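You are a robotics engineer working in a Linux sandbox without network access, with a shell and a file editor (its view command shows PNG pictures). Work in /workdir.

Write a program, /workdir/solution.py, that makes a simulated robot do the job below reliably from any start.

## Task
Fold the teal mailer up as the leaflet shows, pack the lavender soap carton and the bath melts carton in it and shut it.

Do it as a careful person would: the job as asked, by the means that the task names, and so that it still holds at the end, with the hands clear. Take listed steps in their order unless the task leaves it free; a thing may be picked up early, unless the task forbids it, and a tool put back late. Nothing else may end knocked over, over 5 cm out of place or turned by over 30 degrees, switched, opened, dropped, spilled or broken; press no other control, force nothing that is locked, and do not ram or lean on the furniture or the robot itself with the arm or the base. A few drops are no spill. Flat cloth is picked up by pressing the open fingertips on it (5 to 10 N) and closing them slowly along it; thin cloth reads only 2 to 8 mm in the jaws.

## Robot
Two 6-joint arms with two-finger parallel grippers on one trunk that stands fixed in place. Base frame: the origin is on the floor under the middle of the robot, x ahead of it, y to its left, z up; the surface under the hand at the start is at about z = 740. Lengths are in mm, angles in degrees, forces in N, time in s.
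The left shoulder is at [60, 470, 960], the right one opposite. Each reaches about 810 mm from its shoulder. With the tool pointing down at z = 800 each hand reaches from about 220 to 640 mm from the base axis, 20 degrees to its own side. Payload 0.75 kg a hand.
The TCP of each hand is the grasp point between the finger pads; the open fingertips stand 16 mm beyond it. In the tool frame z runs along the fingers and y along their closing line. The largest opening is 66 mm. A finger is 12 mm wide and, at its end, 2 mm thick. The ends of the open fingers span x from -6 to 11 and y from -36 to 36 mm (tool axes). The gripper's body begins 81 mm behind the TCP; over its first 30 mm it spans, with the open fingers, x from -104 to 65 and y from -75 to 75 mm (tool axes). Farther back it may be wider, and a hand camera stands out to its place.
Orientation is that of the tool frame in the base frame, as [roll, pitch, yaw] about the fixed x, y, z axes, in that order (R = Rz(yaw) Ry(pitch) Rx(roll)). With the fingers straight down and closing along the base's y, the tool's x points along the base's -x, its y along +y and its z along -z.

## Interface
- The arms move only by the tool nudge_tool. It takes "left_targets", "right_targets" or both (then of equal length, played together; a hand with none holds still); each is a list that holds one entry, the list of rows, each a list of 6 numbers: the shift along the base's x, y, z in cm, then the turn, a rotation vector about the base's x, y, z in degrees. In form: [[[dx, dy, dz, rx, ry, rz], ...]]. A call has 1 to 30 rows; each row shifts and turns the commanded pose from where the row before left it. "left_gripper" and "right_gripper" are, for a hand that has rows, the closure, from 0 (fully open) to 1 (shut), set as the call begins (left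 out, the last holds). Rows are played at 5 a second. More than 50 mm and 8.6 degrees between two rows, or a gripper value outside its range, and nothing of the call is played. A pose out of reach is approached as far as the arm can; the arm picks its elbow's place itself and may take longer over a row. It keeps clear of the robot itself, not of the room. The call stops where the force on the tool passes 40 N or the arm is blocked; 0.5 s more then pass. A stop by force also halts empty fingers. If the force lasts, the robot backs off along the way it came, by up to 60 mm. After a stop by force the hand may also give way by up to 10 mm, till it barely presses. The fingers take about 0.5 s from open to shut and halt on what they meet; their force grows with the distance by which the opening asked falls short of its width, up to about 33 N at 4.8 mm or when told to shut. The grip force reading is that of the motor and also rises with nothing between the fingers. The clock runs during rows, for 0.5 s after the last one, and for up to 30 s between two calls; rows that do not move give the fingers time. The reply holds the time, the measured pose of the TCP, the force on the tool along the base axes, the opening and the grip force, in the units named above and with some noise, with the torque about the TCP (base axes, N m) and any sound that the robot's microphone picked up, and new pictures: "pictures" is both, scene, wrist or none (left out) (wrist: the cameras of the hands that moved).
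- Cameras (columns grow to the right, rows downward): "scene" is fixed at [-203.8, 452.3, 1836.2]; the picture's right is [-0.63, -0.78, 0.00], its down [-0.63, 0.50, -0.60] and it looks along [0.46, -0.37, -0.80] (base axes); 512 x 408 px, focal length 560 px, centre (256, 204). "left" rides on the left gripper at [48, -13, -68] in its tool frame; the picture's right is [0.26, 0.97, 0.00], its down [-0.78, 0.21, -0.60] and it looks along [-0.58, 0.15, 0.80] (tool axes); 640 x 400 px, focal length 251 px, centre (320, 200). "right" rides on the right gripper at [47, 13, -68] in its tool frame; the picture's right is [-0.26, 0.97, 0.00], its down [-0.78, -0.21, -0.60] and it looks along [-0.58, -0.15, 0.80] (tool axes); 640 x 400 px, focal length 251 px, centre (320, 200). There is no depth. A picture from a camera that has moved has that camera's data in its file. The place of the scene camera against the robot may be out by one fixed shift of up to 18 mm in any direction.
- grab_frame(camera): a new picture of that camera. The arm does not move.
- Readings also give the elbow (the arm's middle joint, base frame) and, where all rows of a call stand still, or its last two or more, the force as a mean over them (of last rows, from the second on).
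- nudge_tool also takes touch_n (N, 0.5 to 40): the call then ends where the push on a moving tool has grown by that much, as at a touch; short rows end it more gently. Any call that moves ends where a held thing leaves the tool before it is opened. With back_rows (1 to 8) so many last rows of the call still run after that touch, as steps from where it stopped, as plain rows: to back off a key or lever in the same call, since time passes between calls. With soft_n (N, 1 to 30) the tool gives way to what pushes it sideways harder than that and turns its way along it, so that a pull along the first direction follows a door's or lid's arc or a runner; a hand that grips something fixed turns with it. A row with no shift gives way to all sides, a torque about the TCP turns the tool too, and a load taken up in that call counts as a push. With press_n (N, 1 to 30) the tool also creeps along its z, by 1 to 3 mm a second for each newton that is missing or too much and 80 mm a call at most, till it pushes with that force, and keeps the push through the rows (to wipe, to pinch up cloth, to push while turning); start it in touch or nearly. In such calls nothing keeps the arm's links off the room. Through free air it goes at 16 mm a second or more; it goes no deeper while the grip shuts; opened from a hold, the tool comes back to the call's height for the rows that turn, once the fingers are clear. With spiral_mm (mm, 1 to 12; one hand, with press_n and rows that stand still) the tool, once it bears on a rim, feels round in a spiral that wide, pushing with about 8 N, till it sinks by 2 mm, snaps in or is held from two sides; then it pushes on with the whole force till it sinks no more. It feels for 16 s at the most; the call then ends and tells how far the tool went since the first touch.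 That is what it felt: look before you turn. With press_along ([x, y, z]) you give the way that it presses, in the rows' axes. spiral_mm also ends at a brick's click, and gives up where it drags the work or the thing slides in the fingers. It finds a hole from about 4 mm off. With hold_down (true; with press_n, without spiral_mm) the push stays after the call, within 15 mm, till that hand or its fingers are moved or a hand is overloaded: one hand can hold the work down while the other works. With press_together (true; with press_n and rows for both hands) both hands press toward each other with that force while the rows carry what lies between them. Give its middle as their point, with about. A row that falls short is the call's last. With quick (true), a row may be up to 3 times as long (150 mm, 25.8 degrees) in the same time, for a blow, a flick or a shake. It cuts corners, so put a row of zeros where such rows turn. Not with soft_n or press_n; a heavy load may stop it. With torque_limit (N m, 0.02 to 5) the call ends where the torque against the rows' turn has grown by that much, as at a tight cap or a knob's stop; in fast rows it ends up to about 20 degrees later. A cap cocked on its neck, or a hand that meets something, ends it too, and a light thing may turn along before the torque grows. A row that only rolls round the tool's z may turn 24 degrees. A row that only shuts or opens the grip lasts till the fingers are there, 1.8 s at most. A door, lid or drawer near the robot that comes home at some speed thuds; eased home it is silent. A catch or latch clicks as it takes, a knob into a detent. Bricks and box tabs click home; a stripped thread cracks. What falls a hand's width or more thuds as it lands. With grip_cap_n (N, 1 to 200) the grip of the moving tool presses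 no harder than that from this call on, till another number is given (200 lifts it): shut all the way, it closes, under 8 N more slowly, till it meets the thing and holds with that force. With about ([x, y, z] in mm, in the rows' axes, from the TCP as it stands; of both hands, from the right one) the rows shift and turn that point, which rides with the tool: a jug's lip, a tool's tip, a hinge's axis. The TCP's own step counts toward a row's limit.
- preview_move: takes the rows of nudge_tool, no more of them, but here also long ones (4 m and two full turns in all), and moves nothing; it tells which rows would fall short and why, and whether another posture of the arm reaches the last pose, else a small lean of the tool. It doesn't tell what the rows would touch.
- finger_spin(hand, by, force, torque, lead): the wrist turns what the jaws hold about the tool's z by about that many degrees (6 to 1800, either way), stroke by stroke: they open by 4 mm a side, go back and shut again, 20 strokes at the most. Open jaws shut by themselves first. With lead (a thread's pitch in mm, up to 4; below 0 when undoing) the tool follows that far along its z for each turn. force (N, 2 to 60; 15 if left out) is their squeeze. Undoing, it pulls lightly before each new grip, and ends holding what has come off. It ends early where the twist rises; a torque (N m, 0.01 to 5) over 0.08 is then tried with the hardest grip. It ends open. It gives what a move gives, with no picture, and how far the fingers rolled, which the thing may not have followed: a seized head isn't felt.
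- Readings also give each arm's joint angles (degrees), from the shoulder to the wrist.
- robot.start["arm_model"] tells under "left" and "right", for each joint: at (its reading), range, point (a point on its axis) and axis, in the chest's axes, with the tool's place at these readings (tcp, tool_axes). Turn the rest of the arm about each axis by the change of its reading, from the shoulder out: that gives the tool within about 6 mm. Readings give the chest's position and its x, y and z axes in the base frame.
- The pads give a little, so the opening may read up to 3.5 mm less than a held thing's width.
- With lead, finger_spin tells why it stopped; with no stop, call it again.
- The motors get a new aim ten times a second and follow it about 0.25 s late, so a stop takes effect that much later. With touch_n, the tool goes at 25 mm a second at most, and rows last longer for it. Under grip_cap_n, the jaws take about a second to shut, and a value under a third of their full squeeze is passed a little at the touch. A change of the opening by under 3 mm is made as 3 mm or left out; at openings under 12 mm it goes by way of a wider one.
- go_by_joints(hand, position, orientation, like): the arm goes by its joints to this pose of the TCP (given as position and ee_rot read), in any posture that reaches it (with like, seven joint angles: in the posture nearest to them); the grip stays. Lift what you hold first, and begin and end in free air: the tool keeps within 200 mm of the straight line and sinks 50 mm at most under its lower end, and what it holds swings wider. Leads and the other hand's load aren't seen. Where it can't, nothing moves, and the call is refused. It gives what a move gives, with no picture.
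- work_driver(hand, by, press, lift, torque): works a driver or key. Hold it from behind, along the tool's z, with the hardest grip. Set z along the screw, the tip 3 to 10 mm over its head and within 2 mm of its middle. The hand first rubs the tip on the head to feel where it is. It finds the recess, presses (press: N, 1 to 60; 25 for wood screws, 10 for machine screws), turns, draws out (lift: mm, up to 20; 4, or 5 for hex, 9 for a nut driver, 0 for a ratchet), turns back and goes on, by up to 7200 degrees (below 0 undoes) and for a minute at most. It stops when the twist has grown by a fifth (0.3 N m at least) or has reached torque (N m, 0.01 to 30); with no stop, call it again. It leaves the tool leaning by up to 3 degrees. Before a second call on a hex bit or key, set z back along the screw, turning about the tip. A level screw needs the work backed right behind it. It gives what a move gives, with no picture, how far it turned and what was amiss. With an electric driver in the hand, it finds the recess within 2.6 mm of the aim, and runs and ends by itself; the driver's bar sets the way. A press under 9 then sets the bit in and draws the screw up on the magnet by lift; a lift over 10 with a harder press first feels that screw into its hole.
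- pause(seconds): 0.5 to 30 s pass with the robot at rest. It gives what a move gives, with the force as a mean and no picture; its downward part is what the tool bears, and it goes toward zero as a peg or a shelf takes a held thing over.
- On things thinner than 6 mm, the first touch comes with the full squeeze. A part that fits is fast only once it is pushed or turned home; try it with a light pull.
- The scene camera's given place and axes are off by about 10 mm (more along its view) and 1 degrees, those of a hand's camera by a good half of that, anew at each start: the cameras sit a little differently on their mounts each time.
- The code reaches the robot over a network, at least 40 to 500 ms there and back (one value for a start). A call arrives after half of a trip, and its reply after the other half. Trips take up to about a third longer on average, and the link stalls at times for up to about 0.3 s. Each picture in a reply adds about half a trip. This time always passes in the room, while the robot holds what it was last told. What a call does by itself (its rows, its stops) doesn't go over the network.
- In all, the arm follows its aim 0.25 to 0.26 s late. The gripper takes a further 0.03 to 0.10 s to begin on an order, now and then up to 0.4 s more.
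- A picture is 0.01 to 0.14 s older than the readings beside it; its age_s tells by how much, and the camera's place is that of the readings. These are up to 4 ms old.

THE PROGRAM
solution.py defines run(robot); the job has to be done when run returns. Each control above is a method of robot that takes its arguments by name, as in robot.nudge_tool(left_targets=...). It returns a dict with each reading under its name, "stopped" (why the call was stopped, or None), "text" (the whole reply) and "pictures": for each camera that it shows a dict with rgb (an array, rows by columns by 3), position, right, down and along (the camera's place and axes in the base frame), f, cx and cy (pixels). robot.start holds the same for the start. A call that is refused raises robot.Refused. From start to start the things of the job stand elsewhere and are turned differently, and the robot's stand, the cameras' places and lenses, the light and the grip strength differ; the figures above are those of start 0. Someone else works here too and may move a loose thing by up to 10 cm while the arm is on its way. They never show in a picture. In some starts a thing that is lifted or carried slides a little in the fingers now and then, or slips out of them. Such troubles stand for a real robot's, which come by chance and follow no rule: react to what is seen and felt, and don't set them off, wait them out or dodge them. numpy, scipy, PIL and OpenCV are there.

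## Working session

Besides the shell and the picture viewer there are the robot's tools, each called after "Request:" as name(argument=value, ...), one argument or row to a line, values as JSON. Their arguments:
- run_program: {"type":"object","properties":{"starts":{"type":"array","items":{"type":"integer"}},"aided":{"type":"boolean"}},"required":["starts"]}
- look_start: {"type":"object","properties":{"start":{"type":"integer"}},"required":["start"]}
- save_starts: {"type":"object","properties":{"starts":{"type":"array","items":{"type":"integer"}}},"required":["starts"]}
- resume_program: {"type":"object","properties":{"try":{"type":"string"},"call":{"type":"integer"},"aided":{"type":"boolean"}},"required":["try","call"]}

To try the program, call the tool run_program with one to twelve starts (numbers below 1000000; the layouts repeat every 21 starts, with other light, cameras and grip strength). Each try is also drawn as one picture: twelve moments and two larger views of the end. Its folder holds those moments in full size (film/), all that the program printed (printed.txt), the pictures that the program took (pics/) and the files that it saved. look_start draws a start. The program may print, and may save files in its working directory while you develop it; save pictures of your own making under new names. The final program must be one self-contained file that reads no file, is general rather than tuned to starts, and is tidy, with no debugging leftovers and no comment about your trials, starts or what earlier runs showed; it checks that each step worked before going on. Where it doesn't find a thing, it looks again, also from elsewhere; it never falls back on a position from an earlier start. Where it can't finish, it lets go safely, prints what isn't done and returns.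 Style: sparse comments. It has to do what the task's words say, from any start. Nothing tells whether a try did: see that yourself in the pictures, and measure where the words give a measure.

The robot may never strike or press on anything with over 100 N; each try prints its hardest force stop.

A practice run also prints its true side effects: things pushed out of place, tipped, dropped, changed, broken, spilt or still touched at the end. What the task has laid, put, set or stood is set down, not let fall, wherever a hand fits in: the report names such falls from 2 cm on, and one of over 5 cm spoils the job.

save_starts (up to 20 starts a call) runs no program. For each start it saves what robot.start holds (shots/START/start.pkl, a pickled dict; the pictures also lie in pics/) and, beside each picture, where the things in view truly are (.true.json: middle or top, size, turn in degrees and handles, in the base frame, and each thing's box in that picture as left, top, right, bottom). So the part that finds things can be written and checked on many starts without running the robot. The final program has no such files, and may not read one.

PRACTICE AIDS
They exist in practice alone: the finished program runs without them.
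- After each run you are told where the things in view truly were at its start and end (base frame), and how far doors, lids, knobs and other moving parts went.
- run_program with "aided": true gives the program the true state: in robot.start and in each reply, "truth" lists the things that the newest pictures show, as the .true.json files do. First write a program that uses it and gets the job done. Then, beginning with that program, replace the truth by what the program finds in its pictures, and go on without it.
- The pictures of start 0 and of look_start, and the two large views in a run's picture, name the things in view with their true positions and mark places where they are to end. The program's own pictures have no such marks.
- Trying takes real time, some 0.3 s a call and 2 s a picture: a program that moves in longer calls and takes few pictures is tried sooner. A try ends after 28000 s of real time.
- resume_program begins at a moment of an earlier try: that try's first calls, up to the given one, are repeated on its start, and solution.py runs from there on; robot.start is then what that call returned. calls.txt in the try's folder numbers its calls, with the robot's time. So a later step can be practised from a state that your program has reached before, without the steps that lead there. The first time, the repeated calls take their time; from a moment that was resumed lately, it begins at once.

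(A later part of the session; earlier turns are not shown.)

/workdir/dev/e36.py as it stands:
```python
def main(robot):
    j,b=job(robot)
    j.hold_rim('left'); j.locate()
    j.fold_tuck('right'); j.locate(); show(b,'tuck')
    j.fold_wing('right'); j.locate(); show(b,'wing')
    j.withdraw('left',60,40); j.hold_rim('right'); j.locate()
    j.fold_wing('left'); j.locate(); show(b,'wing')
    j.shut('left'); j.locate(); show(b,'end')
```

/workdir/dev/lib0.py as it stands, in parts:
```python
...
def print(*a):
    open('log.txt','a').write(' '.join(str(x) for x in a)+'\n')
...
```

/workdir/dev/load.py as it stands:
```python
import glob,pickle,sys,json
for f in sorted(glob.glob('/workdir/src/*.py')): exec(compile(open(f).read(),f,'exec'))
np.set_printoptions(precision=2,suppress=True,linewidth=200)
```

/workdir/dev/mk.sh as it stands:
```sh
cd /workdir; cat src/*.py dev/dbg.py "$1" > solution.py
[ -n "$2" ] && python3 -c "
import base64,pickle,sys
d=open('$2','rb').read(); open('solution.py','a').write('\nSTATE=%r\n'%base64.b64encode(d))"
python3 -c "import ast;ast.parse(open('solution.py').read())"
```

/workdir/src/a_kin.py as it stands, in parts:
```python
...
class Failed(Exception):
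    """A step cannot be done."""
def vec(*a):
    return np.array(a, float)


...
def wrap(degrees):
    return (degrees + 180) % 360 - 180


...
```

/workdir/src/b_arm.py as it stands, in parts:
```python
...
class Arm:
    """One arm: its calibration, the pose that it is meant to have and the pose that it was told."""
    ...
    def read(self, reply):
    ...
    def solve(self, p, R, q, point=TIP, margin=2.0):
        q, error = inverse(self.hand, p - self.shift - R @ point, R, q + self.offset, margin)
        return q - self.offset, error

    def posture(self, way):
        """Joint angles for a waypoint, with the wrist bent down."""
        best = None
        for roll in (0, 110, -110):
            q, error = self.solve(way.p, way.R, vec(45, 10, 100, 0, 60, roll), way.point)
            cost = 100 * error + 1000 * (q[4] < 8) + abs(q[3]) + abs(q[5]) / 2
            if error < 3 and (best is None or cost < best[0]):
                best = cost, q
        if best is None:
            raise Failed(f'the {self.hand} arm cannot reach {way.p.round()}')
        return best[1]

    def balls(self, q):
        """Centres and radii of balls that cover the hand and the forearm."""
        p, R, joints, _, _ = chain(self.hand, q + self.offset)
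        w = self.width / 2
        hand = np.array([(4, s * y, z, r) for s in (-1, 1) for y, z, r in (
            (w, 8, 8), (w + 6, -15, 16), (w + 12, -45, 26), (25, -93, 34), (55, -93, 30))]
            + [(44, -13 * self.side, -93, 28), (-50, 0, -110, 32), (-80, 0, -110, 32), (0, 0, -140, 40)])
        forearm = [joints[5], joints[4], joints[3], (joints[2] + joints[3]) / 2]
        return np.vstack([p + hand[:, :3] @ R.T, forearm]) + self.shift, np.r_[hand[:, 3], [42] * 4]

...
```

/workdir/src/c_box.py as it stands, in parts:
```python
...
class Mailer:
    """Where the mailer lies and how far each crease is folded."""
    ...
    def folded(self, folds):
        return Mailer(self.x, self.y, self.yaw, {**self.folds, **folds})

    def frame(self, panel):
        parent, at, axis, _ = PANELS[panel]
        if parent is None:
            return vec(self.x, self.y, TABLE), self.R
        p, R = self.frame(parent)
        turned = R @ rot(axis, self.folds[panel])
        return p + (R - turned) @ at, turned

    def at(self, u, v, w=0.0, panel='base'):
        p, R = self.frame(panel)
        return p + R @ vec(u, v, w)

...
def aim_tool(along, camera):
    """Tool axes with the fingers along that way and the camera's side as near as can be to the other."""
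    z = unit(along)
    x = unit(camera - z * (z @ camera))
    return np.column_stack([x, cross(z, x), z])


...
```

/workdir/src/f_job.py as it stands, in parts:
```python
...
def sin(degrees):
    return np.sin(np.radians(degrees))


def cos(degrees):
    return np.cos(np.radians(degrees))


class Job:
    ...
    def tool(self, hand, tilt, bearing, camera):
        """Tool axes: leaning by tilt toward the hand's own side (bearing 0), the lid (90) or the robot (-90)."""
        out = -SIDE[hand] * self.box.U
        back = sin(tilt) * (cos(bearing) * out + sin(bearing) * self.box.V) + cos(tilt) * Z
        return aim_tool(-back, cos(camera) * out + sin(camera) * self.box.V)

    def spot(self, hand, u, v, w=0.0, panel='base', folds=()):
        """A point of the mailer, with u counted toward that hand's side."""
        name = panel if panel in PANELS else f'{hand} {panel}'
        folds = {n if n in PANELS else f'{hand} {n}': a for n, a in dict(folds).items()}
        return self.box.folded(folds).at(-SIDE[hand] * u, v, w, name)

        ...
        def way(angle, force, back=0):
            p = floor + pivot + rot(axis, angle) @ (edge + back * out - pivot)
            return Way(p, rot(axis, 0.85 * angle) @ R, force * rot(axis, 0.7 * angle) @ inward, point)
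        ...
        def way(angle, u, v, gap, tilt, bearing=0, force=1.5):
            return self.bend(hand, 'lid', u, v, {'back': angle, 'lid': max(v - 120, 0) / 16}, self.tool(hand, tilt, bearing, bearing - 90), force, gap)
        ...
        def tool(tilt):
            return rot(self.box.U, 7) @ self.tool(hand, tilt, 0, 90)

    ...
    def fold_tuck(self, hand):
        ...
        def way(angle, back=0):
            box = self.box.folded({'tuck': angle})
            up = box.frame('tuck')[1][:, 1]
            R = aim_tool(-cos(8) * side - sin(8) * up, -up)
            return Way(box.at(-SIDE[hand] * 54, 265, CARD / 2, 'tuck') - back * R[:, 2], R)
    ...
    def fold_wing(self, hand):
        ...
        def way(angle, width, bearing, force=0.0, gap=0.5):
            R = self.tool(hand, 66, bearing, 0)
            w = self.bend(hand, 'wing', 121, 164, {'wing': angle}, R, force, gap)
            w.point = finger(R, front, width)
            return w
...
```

View /workdir/tmp/m.png

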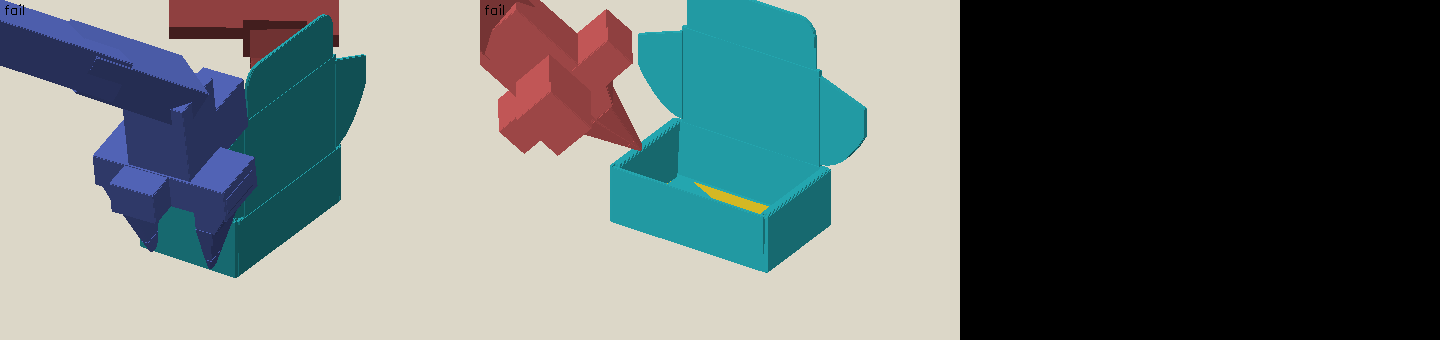

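```bash
cd /workdir; cat > tmp/g.py <<'EOF'
exec(open('/workdir/dev/load.py').read())
np.set_printoptions(precision=0,suppress=True,linewidth=200)
j=Job.__new__(Job); a=Arm('right'); hand='right'
j.box=Mailer(405,0,-90,{'back':89,'lid':1}); side=j.box.U
def sols(p,R):
    out=[]
    for q0 in ((45,10,100,0,60,0),(10,10,100,110,60,0),(10,10,100,110,60,-110),(10,10,100,110,60,110),(10,10,100,0,-50,0)):
        q,e=a.solve(p,R,vec(*q0))
        if e<1 and not any(np.abs(q-o).max()<1 for o in out): out.append(q)
    return out
for g in (8,20):
 for sg in (-1,1):
  print(g,sg)
  for t in (0,45,90,128):
    box=j.box.folded({'tuck':t}); up=box.frame('tuck')[1][:,1]
    R=aim_tool(-cos(g)*side-sin(g)*up,sg*up); p=box.at(54,265,1.4,'tuck'); print(' ',t,p,*sols(p,R))
for cam in (0,180):
  for ang,b in ((0,25),(70,8),(120,0),(166,0)):
    print(cam,ang,*sols(j.spot(hand,121,164,0,'wing',{'wing':ang}),j.tool(hand,66,b,cam)))
EOF
python3 tmp/g.py
```

```text
8 -1
  0 [462. -54. 950.] [  27.   34.   95.  101.   64. -130.] [ 27.  34.  95. -79. -64.  50.]
  45 [437. -54. 940.] [ 30.  31. 107. 114.  63. 173.] [ 30.  31. 107. -66. -63.  -7.]
  90 [427. -54. 914.] [ 31.  36. 111. -55. -70. -63.] [ 31.  36. 111. 125.  70. 117.]
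  128 [434. -54. 892.] [ 30.  45. 106. 125.  77.  76.] [  30.   45.  106.  -55.  -77. -104.]
8 1
  0 [462. -54. 950.] [ 27.  35.  95. 102.  65.  49.] [  27.   35.   95.  -78.  -65. -131.]
  45 [437. -54. 940.] [ 29.  32. 106. 114.  63.  -7.] [ 29.  32. 106. -66. -63. 173.]
  90 [427. -54. 914.] [ 31.  37. 109. 124.  70. -62.] [ 31.  37. 109. -56. -70. 118.]
  128 [434. -54. 892.] [  30.   44.  105.  124.   77. -102.] [ 30.  44. 105. -56. -77.  78.]
20 -1
  0 [462. -54. 950.] [  28.   30.   92.   86.   56. -116.] [ 28.  30.  92. -94. -56.  64.]
  45 [437. -54. 940.] [ 34.  24. 111. 118.  47. 173.] [ 34.  24. 111. -62. -47.  -7.]
  90 [427. -54. 914.] [ 37.  34. 118. 143.  66. 107.] [ 37.  34. 118. -37. -66. -73.]
  128 [434. -54. 892.] [ 34.  47. 109. 141.  84.  68.] [  34.   47.  109.  -39.  -84. -112.]
20 1
  0 [462. -54. 950.] [28. 31. 93. 87. 56. 62.] [  28.   31.   93.  -93.  -56. -118.]
  45 [437. -54. 940.] [ 33.  25. 111. 118.  48.  -8.] [ 33.  25. 111. -62. -48. 172.]
  90 [427. -54. 914.] [ 36.  34. 117. 142.  66. -72.] [ 36.  34. 117. -38. -66. 108.]
  128 [434. -54. 892.] [  34.   47.  109.  140.   83. -111.] [ 34.  47. 109. -40. -83.  69.]
0 0 [ 19.  50.  73.  67.  81. -74.] [  19.   50.   73. -113.  -81.  106.]
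0 70 [  24.   38.  100.   84.   62. -113.] [ 24.  38. 100. -96. -62.  67.]
0 120 [  30.   36.  102.   95.   53. -134.] [ 30.  36. 102. -85. -53.  46.]
0 166 [  30.   40.   94.   92.   52. -129.] [ 30.  40.  94. -88. -52.  51.]
180 0 [ 19.  50.  75.  67.  81. 104.] [  19.   50.   75. -113.  -81.  -76.]
180 70 [ 24.  38. 100.  85.  62.  65.] [  24.   38.  100.  -95.  -62. -115.]
180 120 [ 29.  37. 103.  96.  53.  45.] [  29.   37.  103.  -84.  -53. -135.]
180 166 [30. 41. 94. 93. 52. 50.] [  30.   41.   94.  -87.  -52. -130.]
```

```bash
cd /workdir; python3 - <<'EOF'
s=open('src/f_job.py').read()
s=s.replace("aim_tool(-cos(8) * side - sin(8) * up, -up)","aim_tool(-cos(8) * side - sin(8) * up, up)")
s=s.replace("R = self.tool(hand, 66, bearing, 0)","R = self.tool(hand, 66, bearing, 180)")
open('src/f_job.py','w').write(s)
s=open('src/b_arm.py').read()
a=s.index("        best = None\n        for roll"); b=s.index("    def balls(")
s=s[:a]+'''        for twist, roll in ((0, 0), (0, 110), (0, -110), (100, 60), (100, -60)):
            q, error = self.solve(way.p, way.R, vec(35, 20, 100, twist, 60, roll), way.point)
            if q[4] < 0:
                q, error = self.solve(way.p, way.R, np.r_[q[:3], wrap(q[3] + 180), -q[4], wrap(q[5] + 180)], way.point)
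            if error < 1 and q[4] > 8:
                return q
        raise Failed(f'the {self.hand} arm cannot reach {way.p.round()}')

'''+s[b:]
open('src/b_arm.py','w').write(s)
EOF
sh dev/mk.sh dev/e36.py; python3 dev/mock.py "x=405,y=0,yaw=-90,stiff=1.2,folds=BOXED" 2>&1 | cut -c1-200
```

```text
#14 27s pinched -2.0 r:e0,0,0 F-1,-2,1 | 316,92 -179.7  BW=89 FW=89 LBE=90 LFE=90 LIW=90 LOW=90 LWT=90 RBE=90 RFE=90 RIW=90 ROW=90 RWT=90 l_tipp~left top:18 l_tipm~left top:18 right wing~deck:8 l_tipp
EXC Failed('the right arm cannot reach [369. -63. 950.] (4, [ 51.  16. 132. 173.  51.  -2.])') main:986 fold_tuck:785 go:422 move:896 move:245 plan:238
  {'left': array([ 35.,  32., 109.,  72.,  36., 154.]), 'right': array([ 50.,  16., 132., 173.,  51.,   4.])} real 5s
```

View /workdir/tmp/m.png

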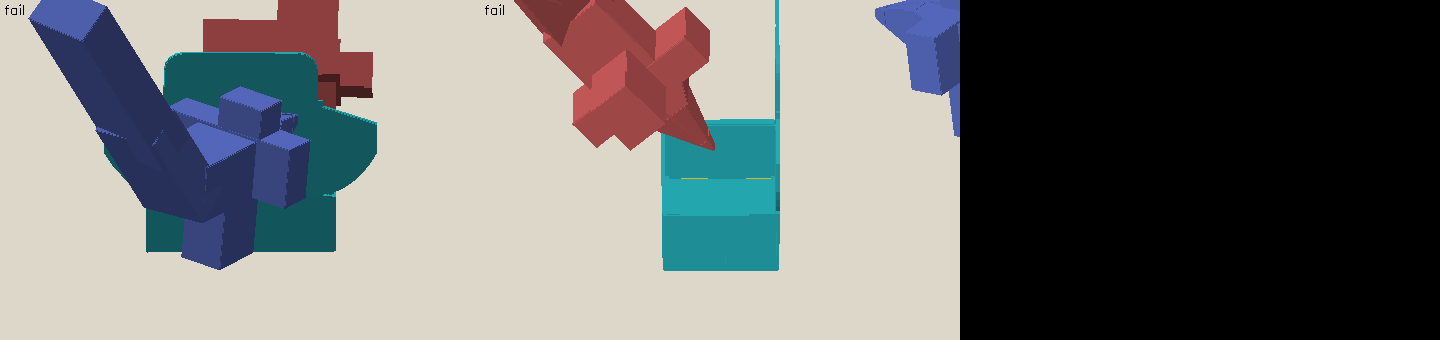

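```bash
cd /workdir; ls; ls dev src; wc -l src/*.py; cat src/a_kin.py src/b_arm.py
```

```text
dev
pics
runs
shots
solution.py
src
start0
tmp
dev:
dbg.py
e10.py
e11.py
e12.py
e13.py
e14.py
e15.py
e16.py
e17.py
e18.py
e19.py
e2.py
e20.py
e21.py
e22.py
e23.py
e24.py
e25.py
e26.py
e27.py
e28.py
e29.py
e3.py
e30.py
e31.py
e32.py
e33.py
e34.py
e35.py
e36.py
e37.py
e4.py
e5.py
e6.py
e7.py
e8.py
e9.py
flatfit.py
kin.py
last.sh
lib0.py
load.py
mk.sh
mk2.sh
mock.py
mont.py
mv.py

src:
a_kin.py
b_arm.py
c_box.py
f_job.py
  112 src/a_kin.py
  181 src/b_arm.py
   83 src/c_box.py
  500 src/f_job.py
  876 total
import re

import cv2
import numpy as np
from scipy.ndimage import map_coordinates
from scipy.spatial.transform import Rotation

HANDS = ('left', 'right')
SIDE = {'left': 1.0, 'right': -1.0}
X, Y, Z = np.eye(3)
TABLE = 740.0


class Failed(Exception):
    """A step cannot be done."""


def vec(*a):
    return np.array(a, float)


def unit(v):
    return np.asarray(v, float) / np.linalg.norm(v)


def exp_rot(w):
    a = np.sqrt(w[0] ** 2 + w[1] ** 2 + w[2] ** 2)
    if a < 1e-12:
        return np.eye(3)
    k = np.array([[0, -w[2], w[1]], [w[2], 0, -w[0]], [-w[1], w[0], 0]]) / a
    return np.eye(3) + np.sin(a) * k + (1 - np.cos(a)) * k @ k


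def log_rot(R):
    w = vec(R[2, 1] - R[1, 2], R[0, 2] - R[2, 0], R[1, 0] - R[0, 1]) / 2
    s, c = np.sqrt(w @ w), (np.trace(R) - 1) / 2
    if c < -0.9:
        return Rotation.from_matrix(R).as_rotvec()
    return w * np.arctan2(s, c) / s if s > 1e-12 else w


def rot(axis, degrees):
    return exp_rot(unit(axis) * np.radians(degrees))


def cross(a, b):
    return a[..., [1, 2, 0]] * b[..., [2, 0, 1]] - a[..., [2, 0, 1]] * b[..., [1, 2, 0]]


def wrap(degrees):
    return (degrees + 180) % 360 - 180


# ---------------------------------------------------------------- arm model

Q_LOW = vec(-175, -104, 2, -175, -105, -175)
Q_HIGH = vec(175, 70, 178, 175, 126, 175)
LINKS = np.array([[0, 0, 48.05], [59.55, 0, 300], [200, 0, 0], [100, 0, 0], [104.74, 0, 0], [95, 0, 0]])
FLANGE = np.array([[0, 0, 1], [0, 1, 0], [-1, 0, 0.0]])
MASSES = ((1, 0.8, (20, 0, 220)), (2, 0.79, (105, 0, 0)), (3, 0.32, (51, 0, 0)),
          (4, 0.41, (47, 0, 10)), (5, 0.75, (15, 0, 10)))
TIP = vec(4, 0, 16)


def chain(hand, q):
    """TCP, tool axes, and each joint's point, axis and link frame."""
    s = SIDE[hand]
    p, R = vec(60, 470 * s, 911.95), np.eye(3)
    points, axes, frames = [], [], []
    for k, sign, a, link in zip((2, 1, 1, 0, 1, 0), (-s, 1, 1, -s, 1, -s), np.radians(q - vec(0, 0, 90, 0, 0, 0)), LINKS):
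        points.append(p)
        axes.append(R[:, k] * sign)
        i, j, M = (k + 1) % 3, (k + 2) % 3, np.eye(3)
        M[i, i] = M[j, j] = np.cos(a)
        M[j, i] = np.sin(sign * a)
        M[i, j] = -M[j, i]
        R = R @ M
        p = p + R @ link
        frames.append(R)
    return p, R @ FLANGE, np.array(points), np.array(axes), frames


def forward(hand, q):
    return chain(hand, q)[:2]


def jacobian(hand, q, point=(0, 0, 0)):
    p, R, points, axes, _ = chain(hand, q)
    return p, R, np.vstack([cross(axes, p + R @ point - points).T, axes.T])


def inverse(hand, p, R, q, margin=0.0, steps=40):
    """Joint angles nearest to q that give the pose, and the error left (mm)."""
    weight = vec(1, 1, 1, 150, 150, 150)
    for _ in range(steps):
        p0, R0, J = jacobian(hand, q)
        e = np.r_[p - p0, log_rot(R @ R0.T)] * weight
        if np.abs(e).max() < 0.02:
            break
        J = J * weight[:, None]
        d = np.degrees(np.linalg.solve(J.T @ J + 20 * np.eye(6), J.T @ e))
        q = np.clip(q + d * min(1, 20 / np.abs(d).max()), Q_LOW + margin, Q_HIGH - margin)
    return q, np.abs(e).max()


def weight_torque(hand, q):
    _, _, points, axes, frames = chain(hand, q)
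    torque = np.zeros(6)
    for j, mass, centre in MASSES:
        lever = points[j] + frames[j] @ centre - points[:j + 1]
        torque[:j + 1] += np.sum(axes[:j + 1] * cross(lever, -9.81e-3 * mass * Z), 1)
    return torque


# ---------------------------------------------------------------- motion

STIFFNESS = vec(1.38, 4.4, 5.1, 0.85, 1.3, 0.4)
SAG = vec(0, 0.11, 0.12, 0, 0.1, 0)
PLAY = vec(0.26, 0.15, 0.36, 0.11, 0.11, 0.28)
PLAY_LOADED = vec(0, 0.05, 0.03, 0, 0, 0)


class Arm:
    """One arm: its calibration, the pose that it is meant to have and the pose that it was told."""

    def __init__(self, hand):
        self.hand, self.side = hand, SIDE[hand]
        self.offset, self.shift, self.mount = np.zeros(6), np.zeros(3), np.zeros(6)
        self.bias, self.slack, self.push = np.zeros(6), np.zeros(6), np.zeros(3)
        self.q = self.aim = self.told = None
        self.point, self.adrift = TIP, True

    def read(self, reply):
        h = self.hand
        q = np.delete(np.array(reply[h + '_joint angles'], float), 2)
        p, R = np.array(reply[h + '_position']), Rotation.from_euler('xyz', reply[h + '_ee_rot'], degrees=True).as_matrix()
        self.q = q + np.clip(inverse(h, p, R, q, steps=2)[0] - q, -0.07, 0.07)
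        self.read_pose = p, R
        self.force = np.array(reply.get(h + '_mean force', reply[h + '_force']))
        self.width = reply[h + '_gripper_width']

    def pose(self, q=None, point=TIP):
        """True place of a point of the tool, and the tool's true axes."""
        p, R = forward(self.hand, (self.q if q is None else q) + self.offset)
        return p + self.shift + R @ point, R

    def solve(self, p, R, q, point=TIP, margin=2.0):
        q, error = inverse(self.hand, p - self.shift - R @ point, R, q + self.offset, margin)
        return q - self.offset, error

    def posture(self, way):
        """Joint angles for a waypoint, with the wrist bent down."""
        for twist, roll in ((0, 0), (0, 110), (0, -110), (100, 60), (100, -60)):
            q, error = self.solve(way.p, way.R, vec(35, 20, 100, twist, 60, roll), way.point)
            if q[4] < 0:
                q, error = self.solve(way.p, way.R, np.r_[q[:3], wrap(q[3] + 180), -q[4], wrap(q[5] + 180)], way.point)
            if error < 1 and q[4] > 8:
                return q
        raise Failed(f'the {self.hand} arm cannot reach {way.p.round()}')

    def balls(self, q):
        """Centres and radii of balls that cover the hand and the forearm."""
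        p, R, joints, _, _ = chain(self.hand, q + self.offset)
        w = self.width / 2
        hand = np.array([(4, s * y, z, r) for s in (-1, 1) for y, z, r in (
            (w, 8, 8), (w + 6, -15, 16), (w + 12, -45, 26), (25, -93, 34), (55, -93, 30))]
            + [(44, -13 * self.side, -93, 28), (-50, 0, -110, 32), (-80, 0, -110, 32), (0, 0, -140, 40)])
        forearm = [joints[5], joints[4], joints[3], (joints[2] + joints[3]) / 2]
        return np.vstack([p + hand[:, :3] @ R.T, forearm]) + self.shift, np.r_[hand[:, 3], [42] * 4]

    def torque(self, q, push):
        return jacobian(self.hand, q, self.point)[2][:3].T @ push / 1000

    def command(self, q, push):
        """The pose to ask for so that the joints come to q, pushing with that force."""
        load, torque = weight_torque(self.hand, q), self.torque(q, push)
        q = q + self.bias - SAG * load + self.slack * (PLAY + PLAY_LOADED * np.abs(load - torque)) + torque / STIFFNESS
        return forward(self.hand, np.clip(q, Q_LOW + 0.5, Q_HIGH - 0.5))


class Way:
    """A waypoint: where a point of the tool goes, the tool's axes, and the force it pushes with."""

    def __init__(self, p=None, R=None, push=(0, 0, 0), point=TIP, q=None):
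        self.p, self.R, self.push, self.point, self.q = p, R, np.array(push, float), np.array(point, float), q


class Body:
    def __init__(self, robot):
        self.robot = robot
        self.arms = {h: Arm(h) for h in HANDS}
        self.clicks = 0
        self.take(robot.start)
        for arm in self.arms.values():
            arm.aim, arm.told = arm.q, arm.read_pose

    def take(self, reply):
        self.reply = reply
        self.clicks += sum(line.count('click') for line in reply['text'].split('\n') if line.startswith('heard'))
        for arm in self.arms.values():
            arm.read(reply)
        return reply

    def sync(self, hand, q):
        """Go to these joint angles by an absolute order, so that the commanded pose is known."""
        arm = self.arms[hand]
        arm.slack, arm.push = np.sign(q - arm.q), np.zeros(3)
        p, R = arm.command(q, arm.push)
        self.take(self.robot.go_by_joints(hand=hand, position=p.tolist(), like=np.insert(q, 2, 0).tolist(),
                                          orientation=Rotation.from_matrix(R).as_euler('xyz', degrees=True).tolist()))
        arm.aim, arm.told, arm.adrift = q, (p, R), False

    def plan(self, paths, step, turn):
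        """Joint angles and pushes, row by row, along each hand's waypoints."""
        rows = {h: [(self.arms[h].aim, self.arms[h].push)] for h in paths}
        for i in range(max(map(len, paths.values()))):
            legs, n = {}, 1
            for h, path in paths.items():
                q0, push0 = rows[h][-1]
                way = path[i] if i < len(path) else Way(push=push0)
                p0, R0 = self.arms[h].pose(q0, way.point)
                p1, R1 = self.arms[h].pose(way.q, way.point) if way.q is not None else (way.p, way.R)
                d = np.zeros(3) if p1 is None else p1 - p0
                w = np.zeros(3) if R1 is None else log_rot(R1 @ R0.T)
                legs[h] = way, q0, push0, p0, R0, d, w
                n = max(n, np.linalg.norm(d) / step, np.degrees(np.linalg.norm(w)) / turn, np.linalg.norm(way.push - push0) / 3)
                if way.q is not None:
                    n = max(n, np.abs(way.q - q0).max() / turn, np.abs(way.q - q0)[:3].sum() * 9 / step)
            n = int(np.ceil(n - 1e-6))
            for h, (way, q0, push0, p0, R0, d, w) in legs.items():
                for t in np.arange(1, n + 1) / n:
                    last = rows[h][-1][0]
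                    if way.q is not None:
                        q = q0 + (way.q - q0) * t
                    else:
                        q, error = self.arms[h].solve(p0 + d * t, exp_rot(w * t) @ R0, last, way.point)
                        if error > 3 or q[4] < 6 or np.abs(q - last).max() > 25:
                            raise Failed(f'the {h} arm cannot reach {np.round(p0 + d * t)} ({error:.0f}, {q.round()})')
                    rows[h].append((q, push0 + (way.push - push0) * t))
        return rows

    def move(self, step=12, turn=5, grip=None, squeeze=200, **paths):
        """Play the waypoints of one hand or both together."""
        paths = {h: p if isinstance(p, list) else [p] for h, p in paths.items()}
        plan, arms, poses = self.plan(paths, step, turn), [self.arms[h] for h in paths], []
        for k in range(1, len(plan[arms[0].hand])):
            poses.append([])
            for arm in arms:
                (q0, push0), (q, push) = plan[arm.hand][k - 1:k + 1]
                arm.point = paths[arm.hand][-1].point
                arm.slack = np.clip(arm.slack + (q - q0 + 0.3 * arm.torque(q, push - push0) / STIFFNESS) / 0.12, -1, 1)
                poses[-1].append(arm.command(q, push))
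        while poses:
            rows, done, told = [], [], [arm.told for arm in arms]
            for k, pose in enumerate(poses):
                legs = np.array([np.r_[(p - p0) / 10, np.degrees(log_rot(R @ R0.T))] for (p, R), (p0, R0) in zip(pose, told)])
                n = int(max(np.linalg.norm(legs[:, :3], axis=1).max() / 4.8, np.linalg.norm(legs[:, 3:], axis=1).max() / 8.4)) + 1
                if len(rows) + n > 30:
                    break
                rows, done, told = rows + [legs / n] * n, done + [k] * n, pose
            order = {arm.hand + '_targets': [np.array(rows)[:, i].tolist()] for i, arm in enumerate(arms)}
            if grip:
                order.update({h + '_gripper': float(np.clip(1 - w / 66, 0, 1)) for h, w in grip.items()}, grip_cap_n=squeeze)
            stopped = self.take(self.robot.nudge_tool(**order))['stopped']
            for arm, pose in zip(arms, told):
                arm.told = pose
                if stopped:
                    arm.slack, arm.adrift = np.zeros(6), True
                    arm.told = arm.command(arm.q, np.zeros(3))
            if not stopped:
                poses = poses[done[-1] + 1:]
            elif 'left the tool' in stopped:
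                poses = poses[done[int(re.search(r'row (\d+)', stopped)[1]) - 1]:]
            else:
                for arm in arms:
                    arm.aim, arm.push = arm.q, np.zeros(3)
                raise Failed(stopped)
        for arm in arms:
            arm.aim, arm.push = plan[arm.hand][-1]

    def settle(self, *hands, within=1.0, tries=3):
        """In free air: take out what the soft joints leave between aim and place."""
        for _ in range(tries):
            off = [h for h in hands if np.linalg.norm(self.arms[h].pose()[0] - self.arms[h].pose(self.arms[h].aim)[0]) > within]
            if not off:
                return
            for h in off:
                arm = self.arms[h]
                error = arm.aim - arm.q
                turned = (error * arm.slack < 0) & (np.abs(error) > 0.08)
                arm.slack = np.where(turned, np.sign(error), arm.slack)
                arm.bias = np.clip(arm.bias + 0.8 * error, -2, 2)
            self.move(**{h: Way() for h in off})
```

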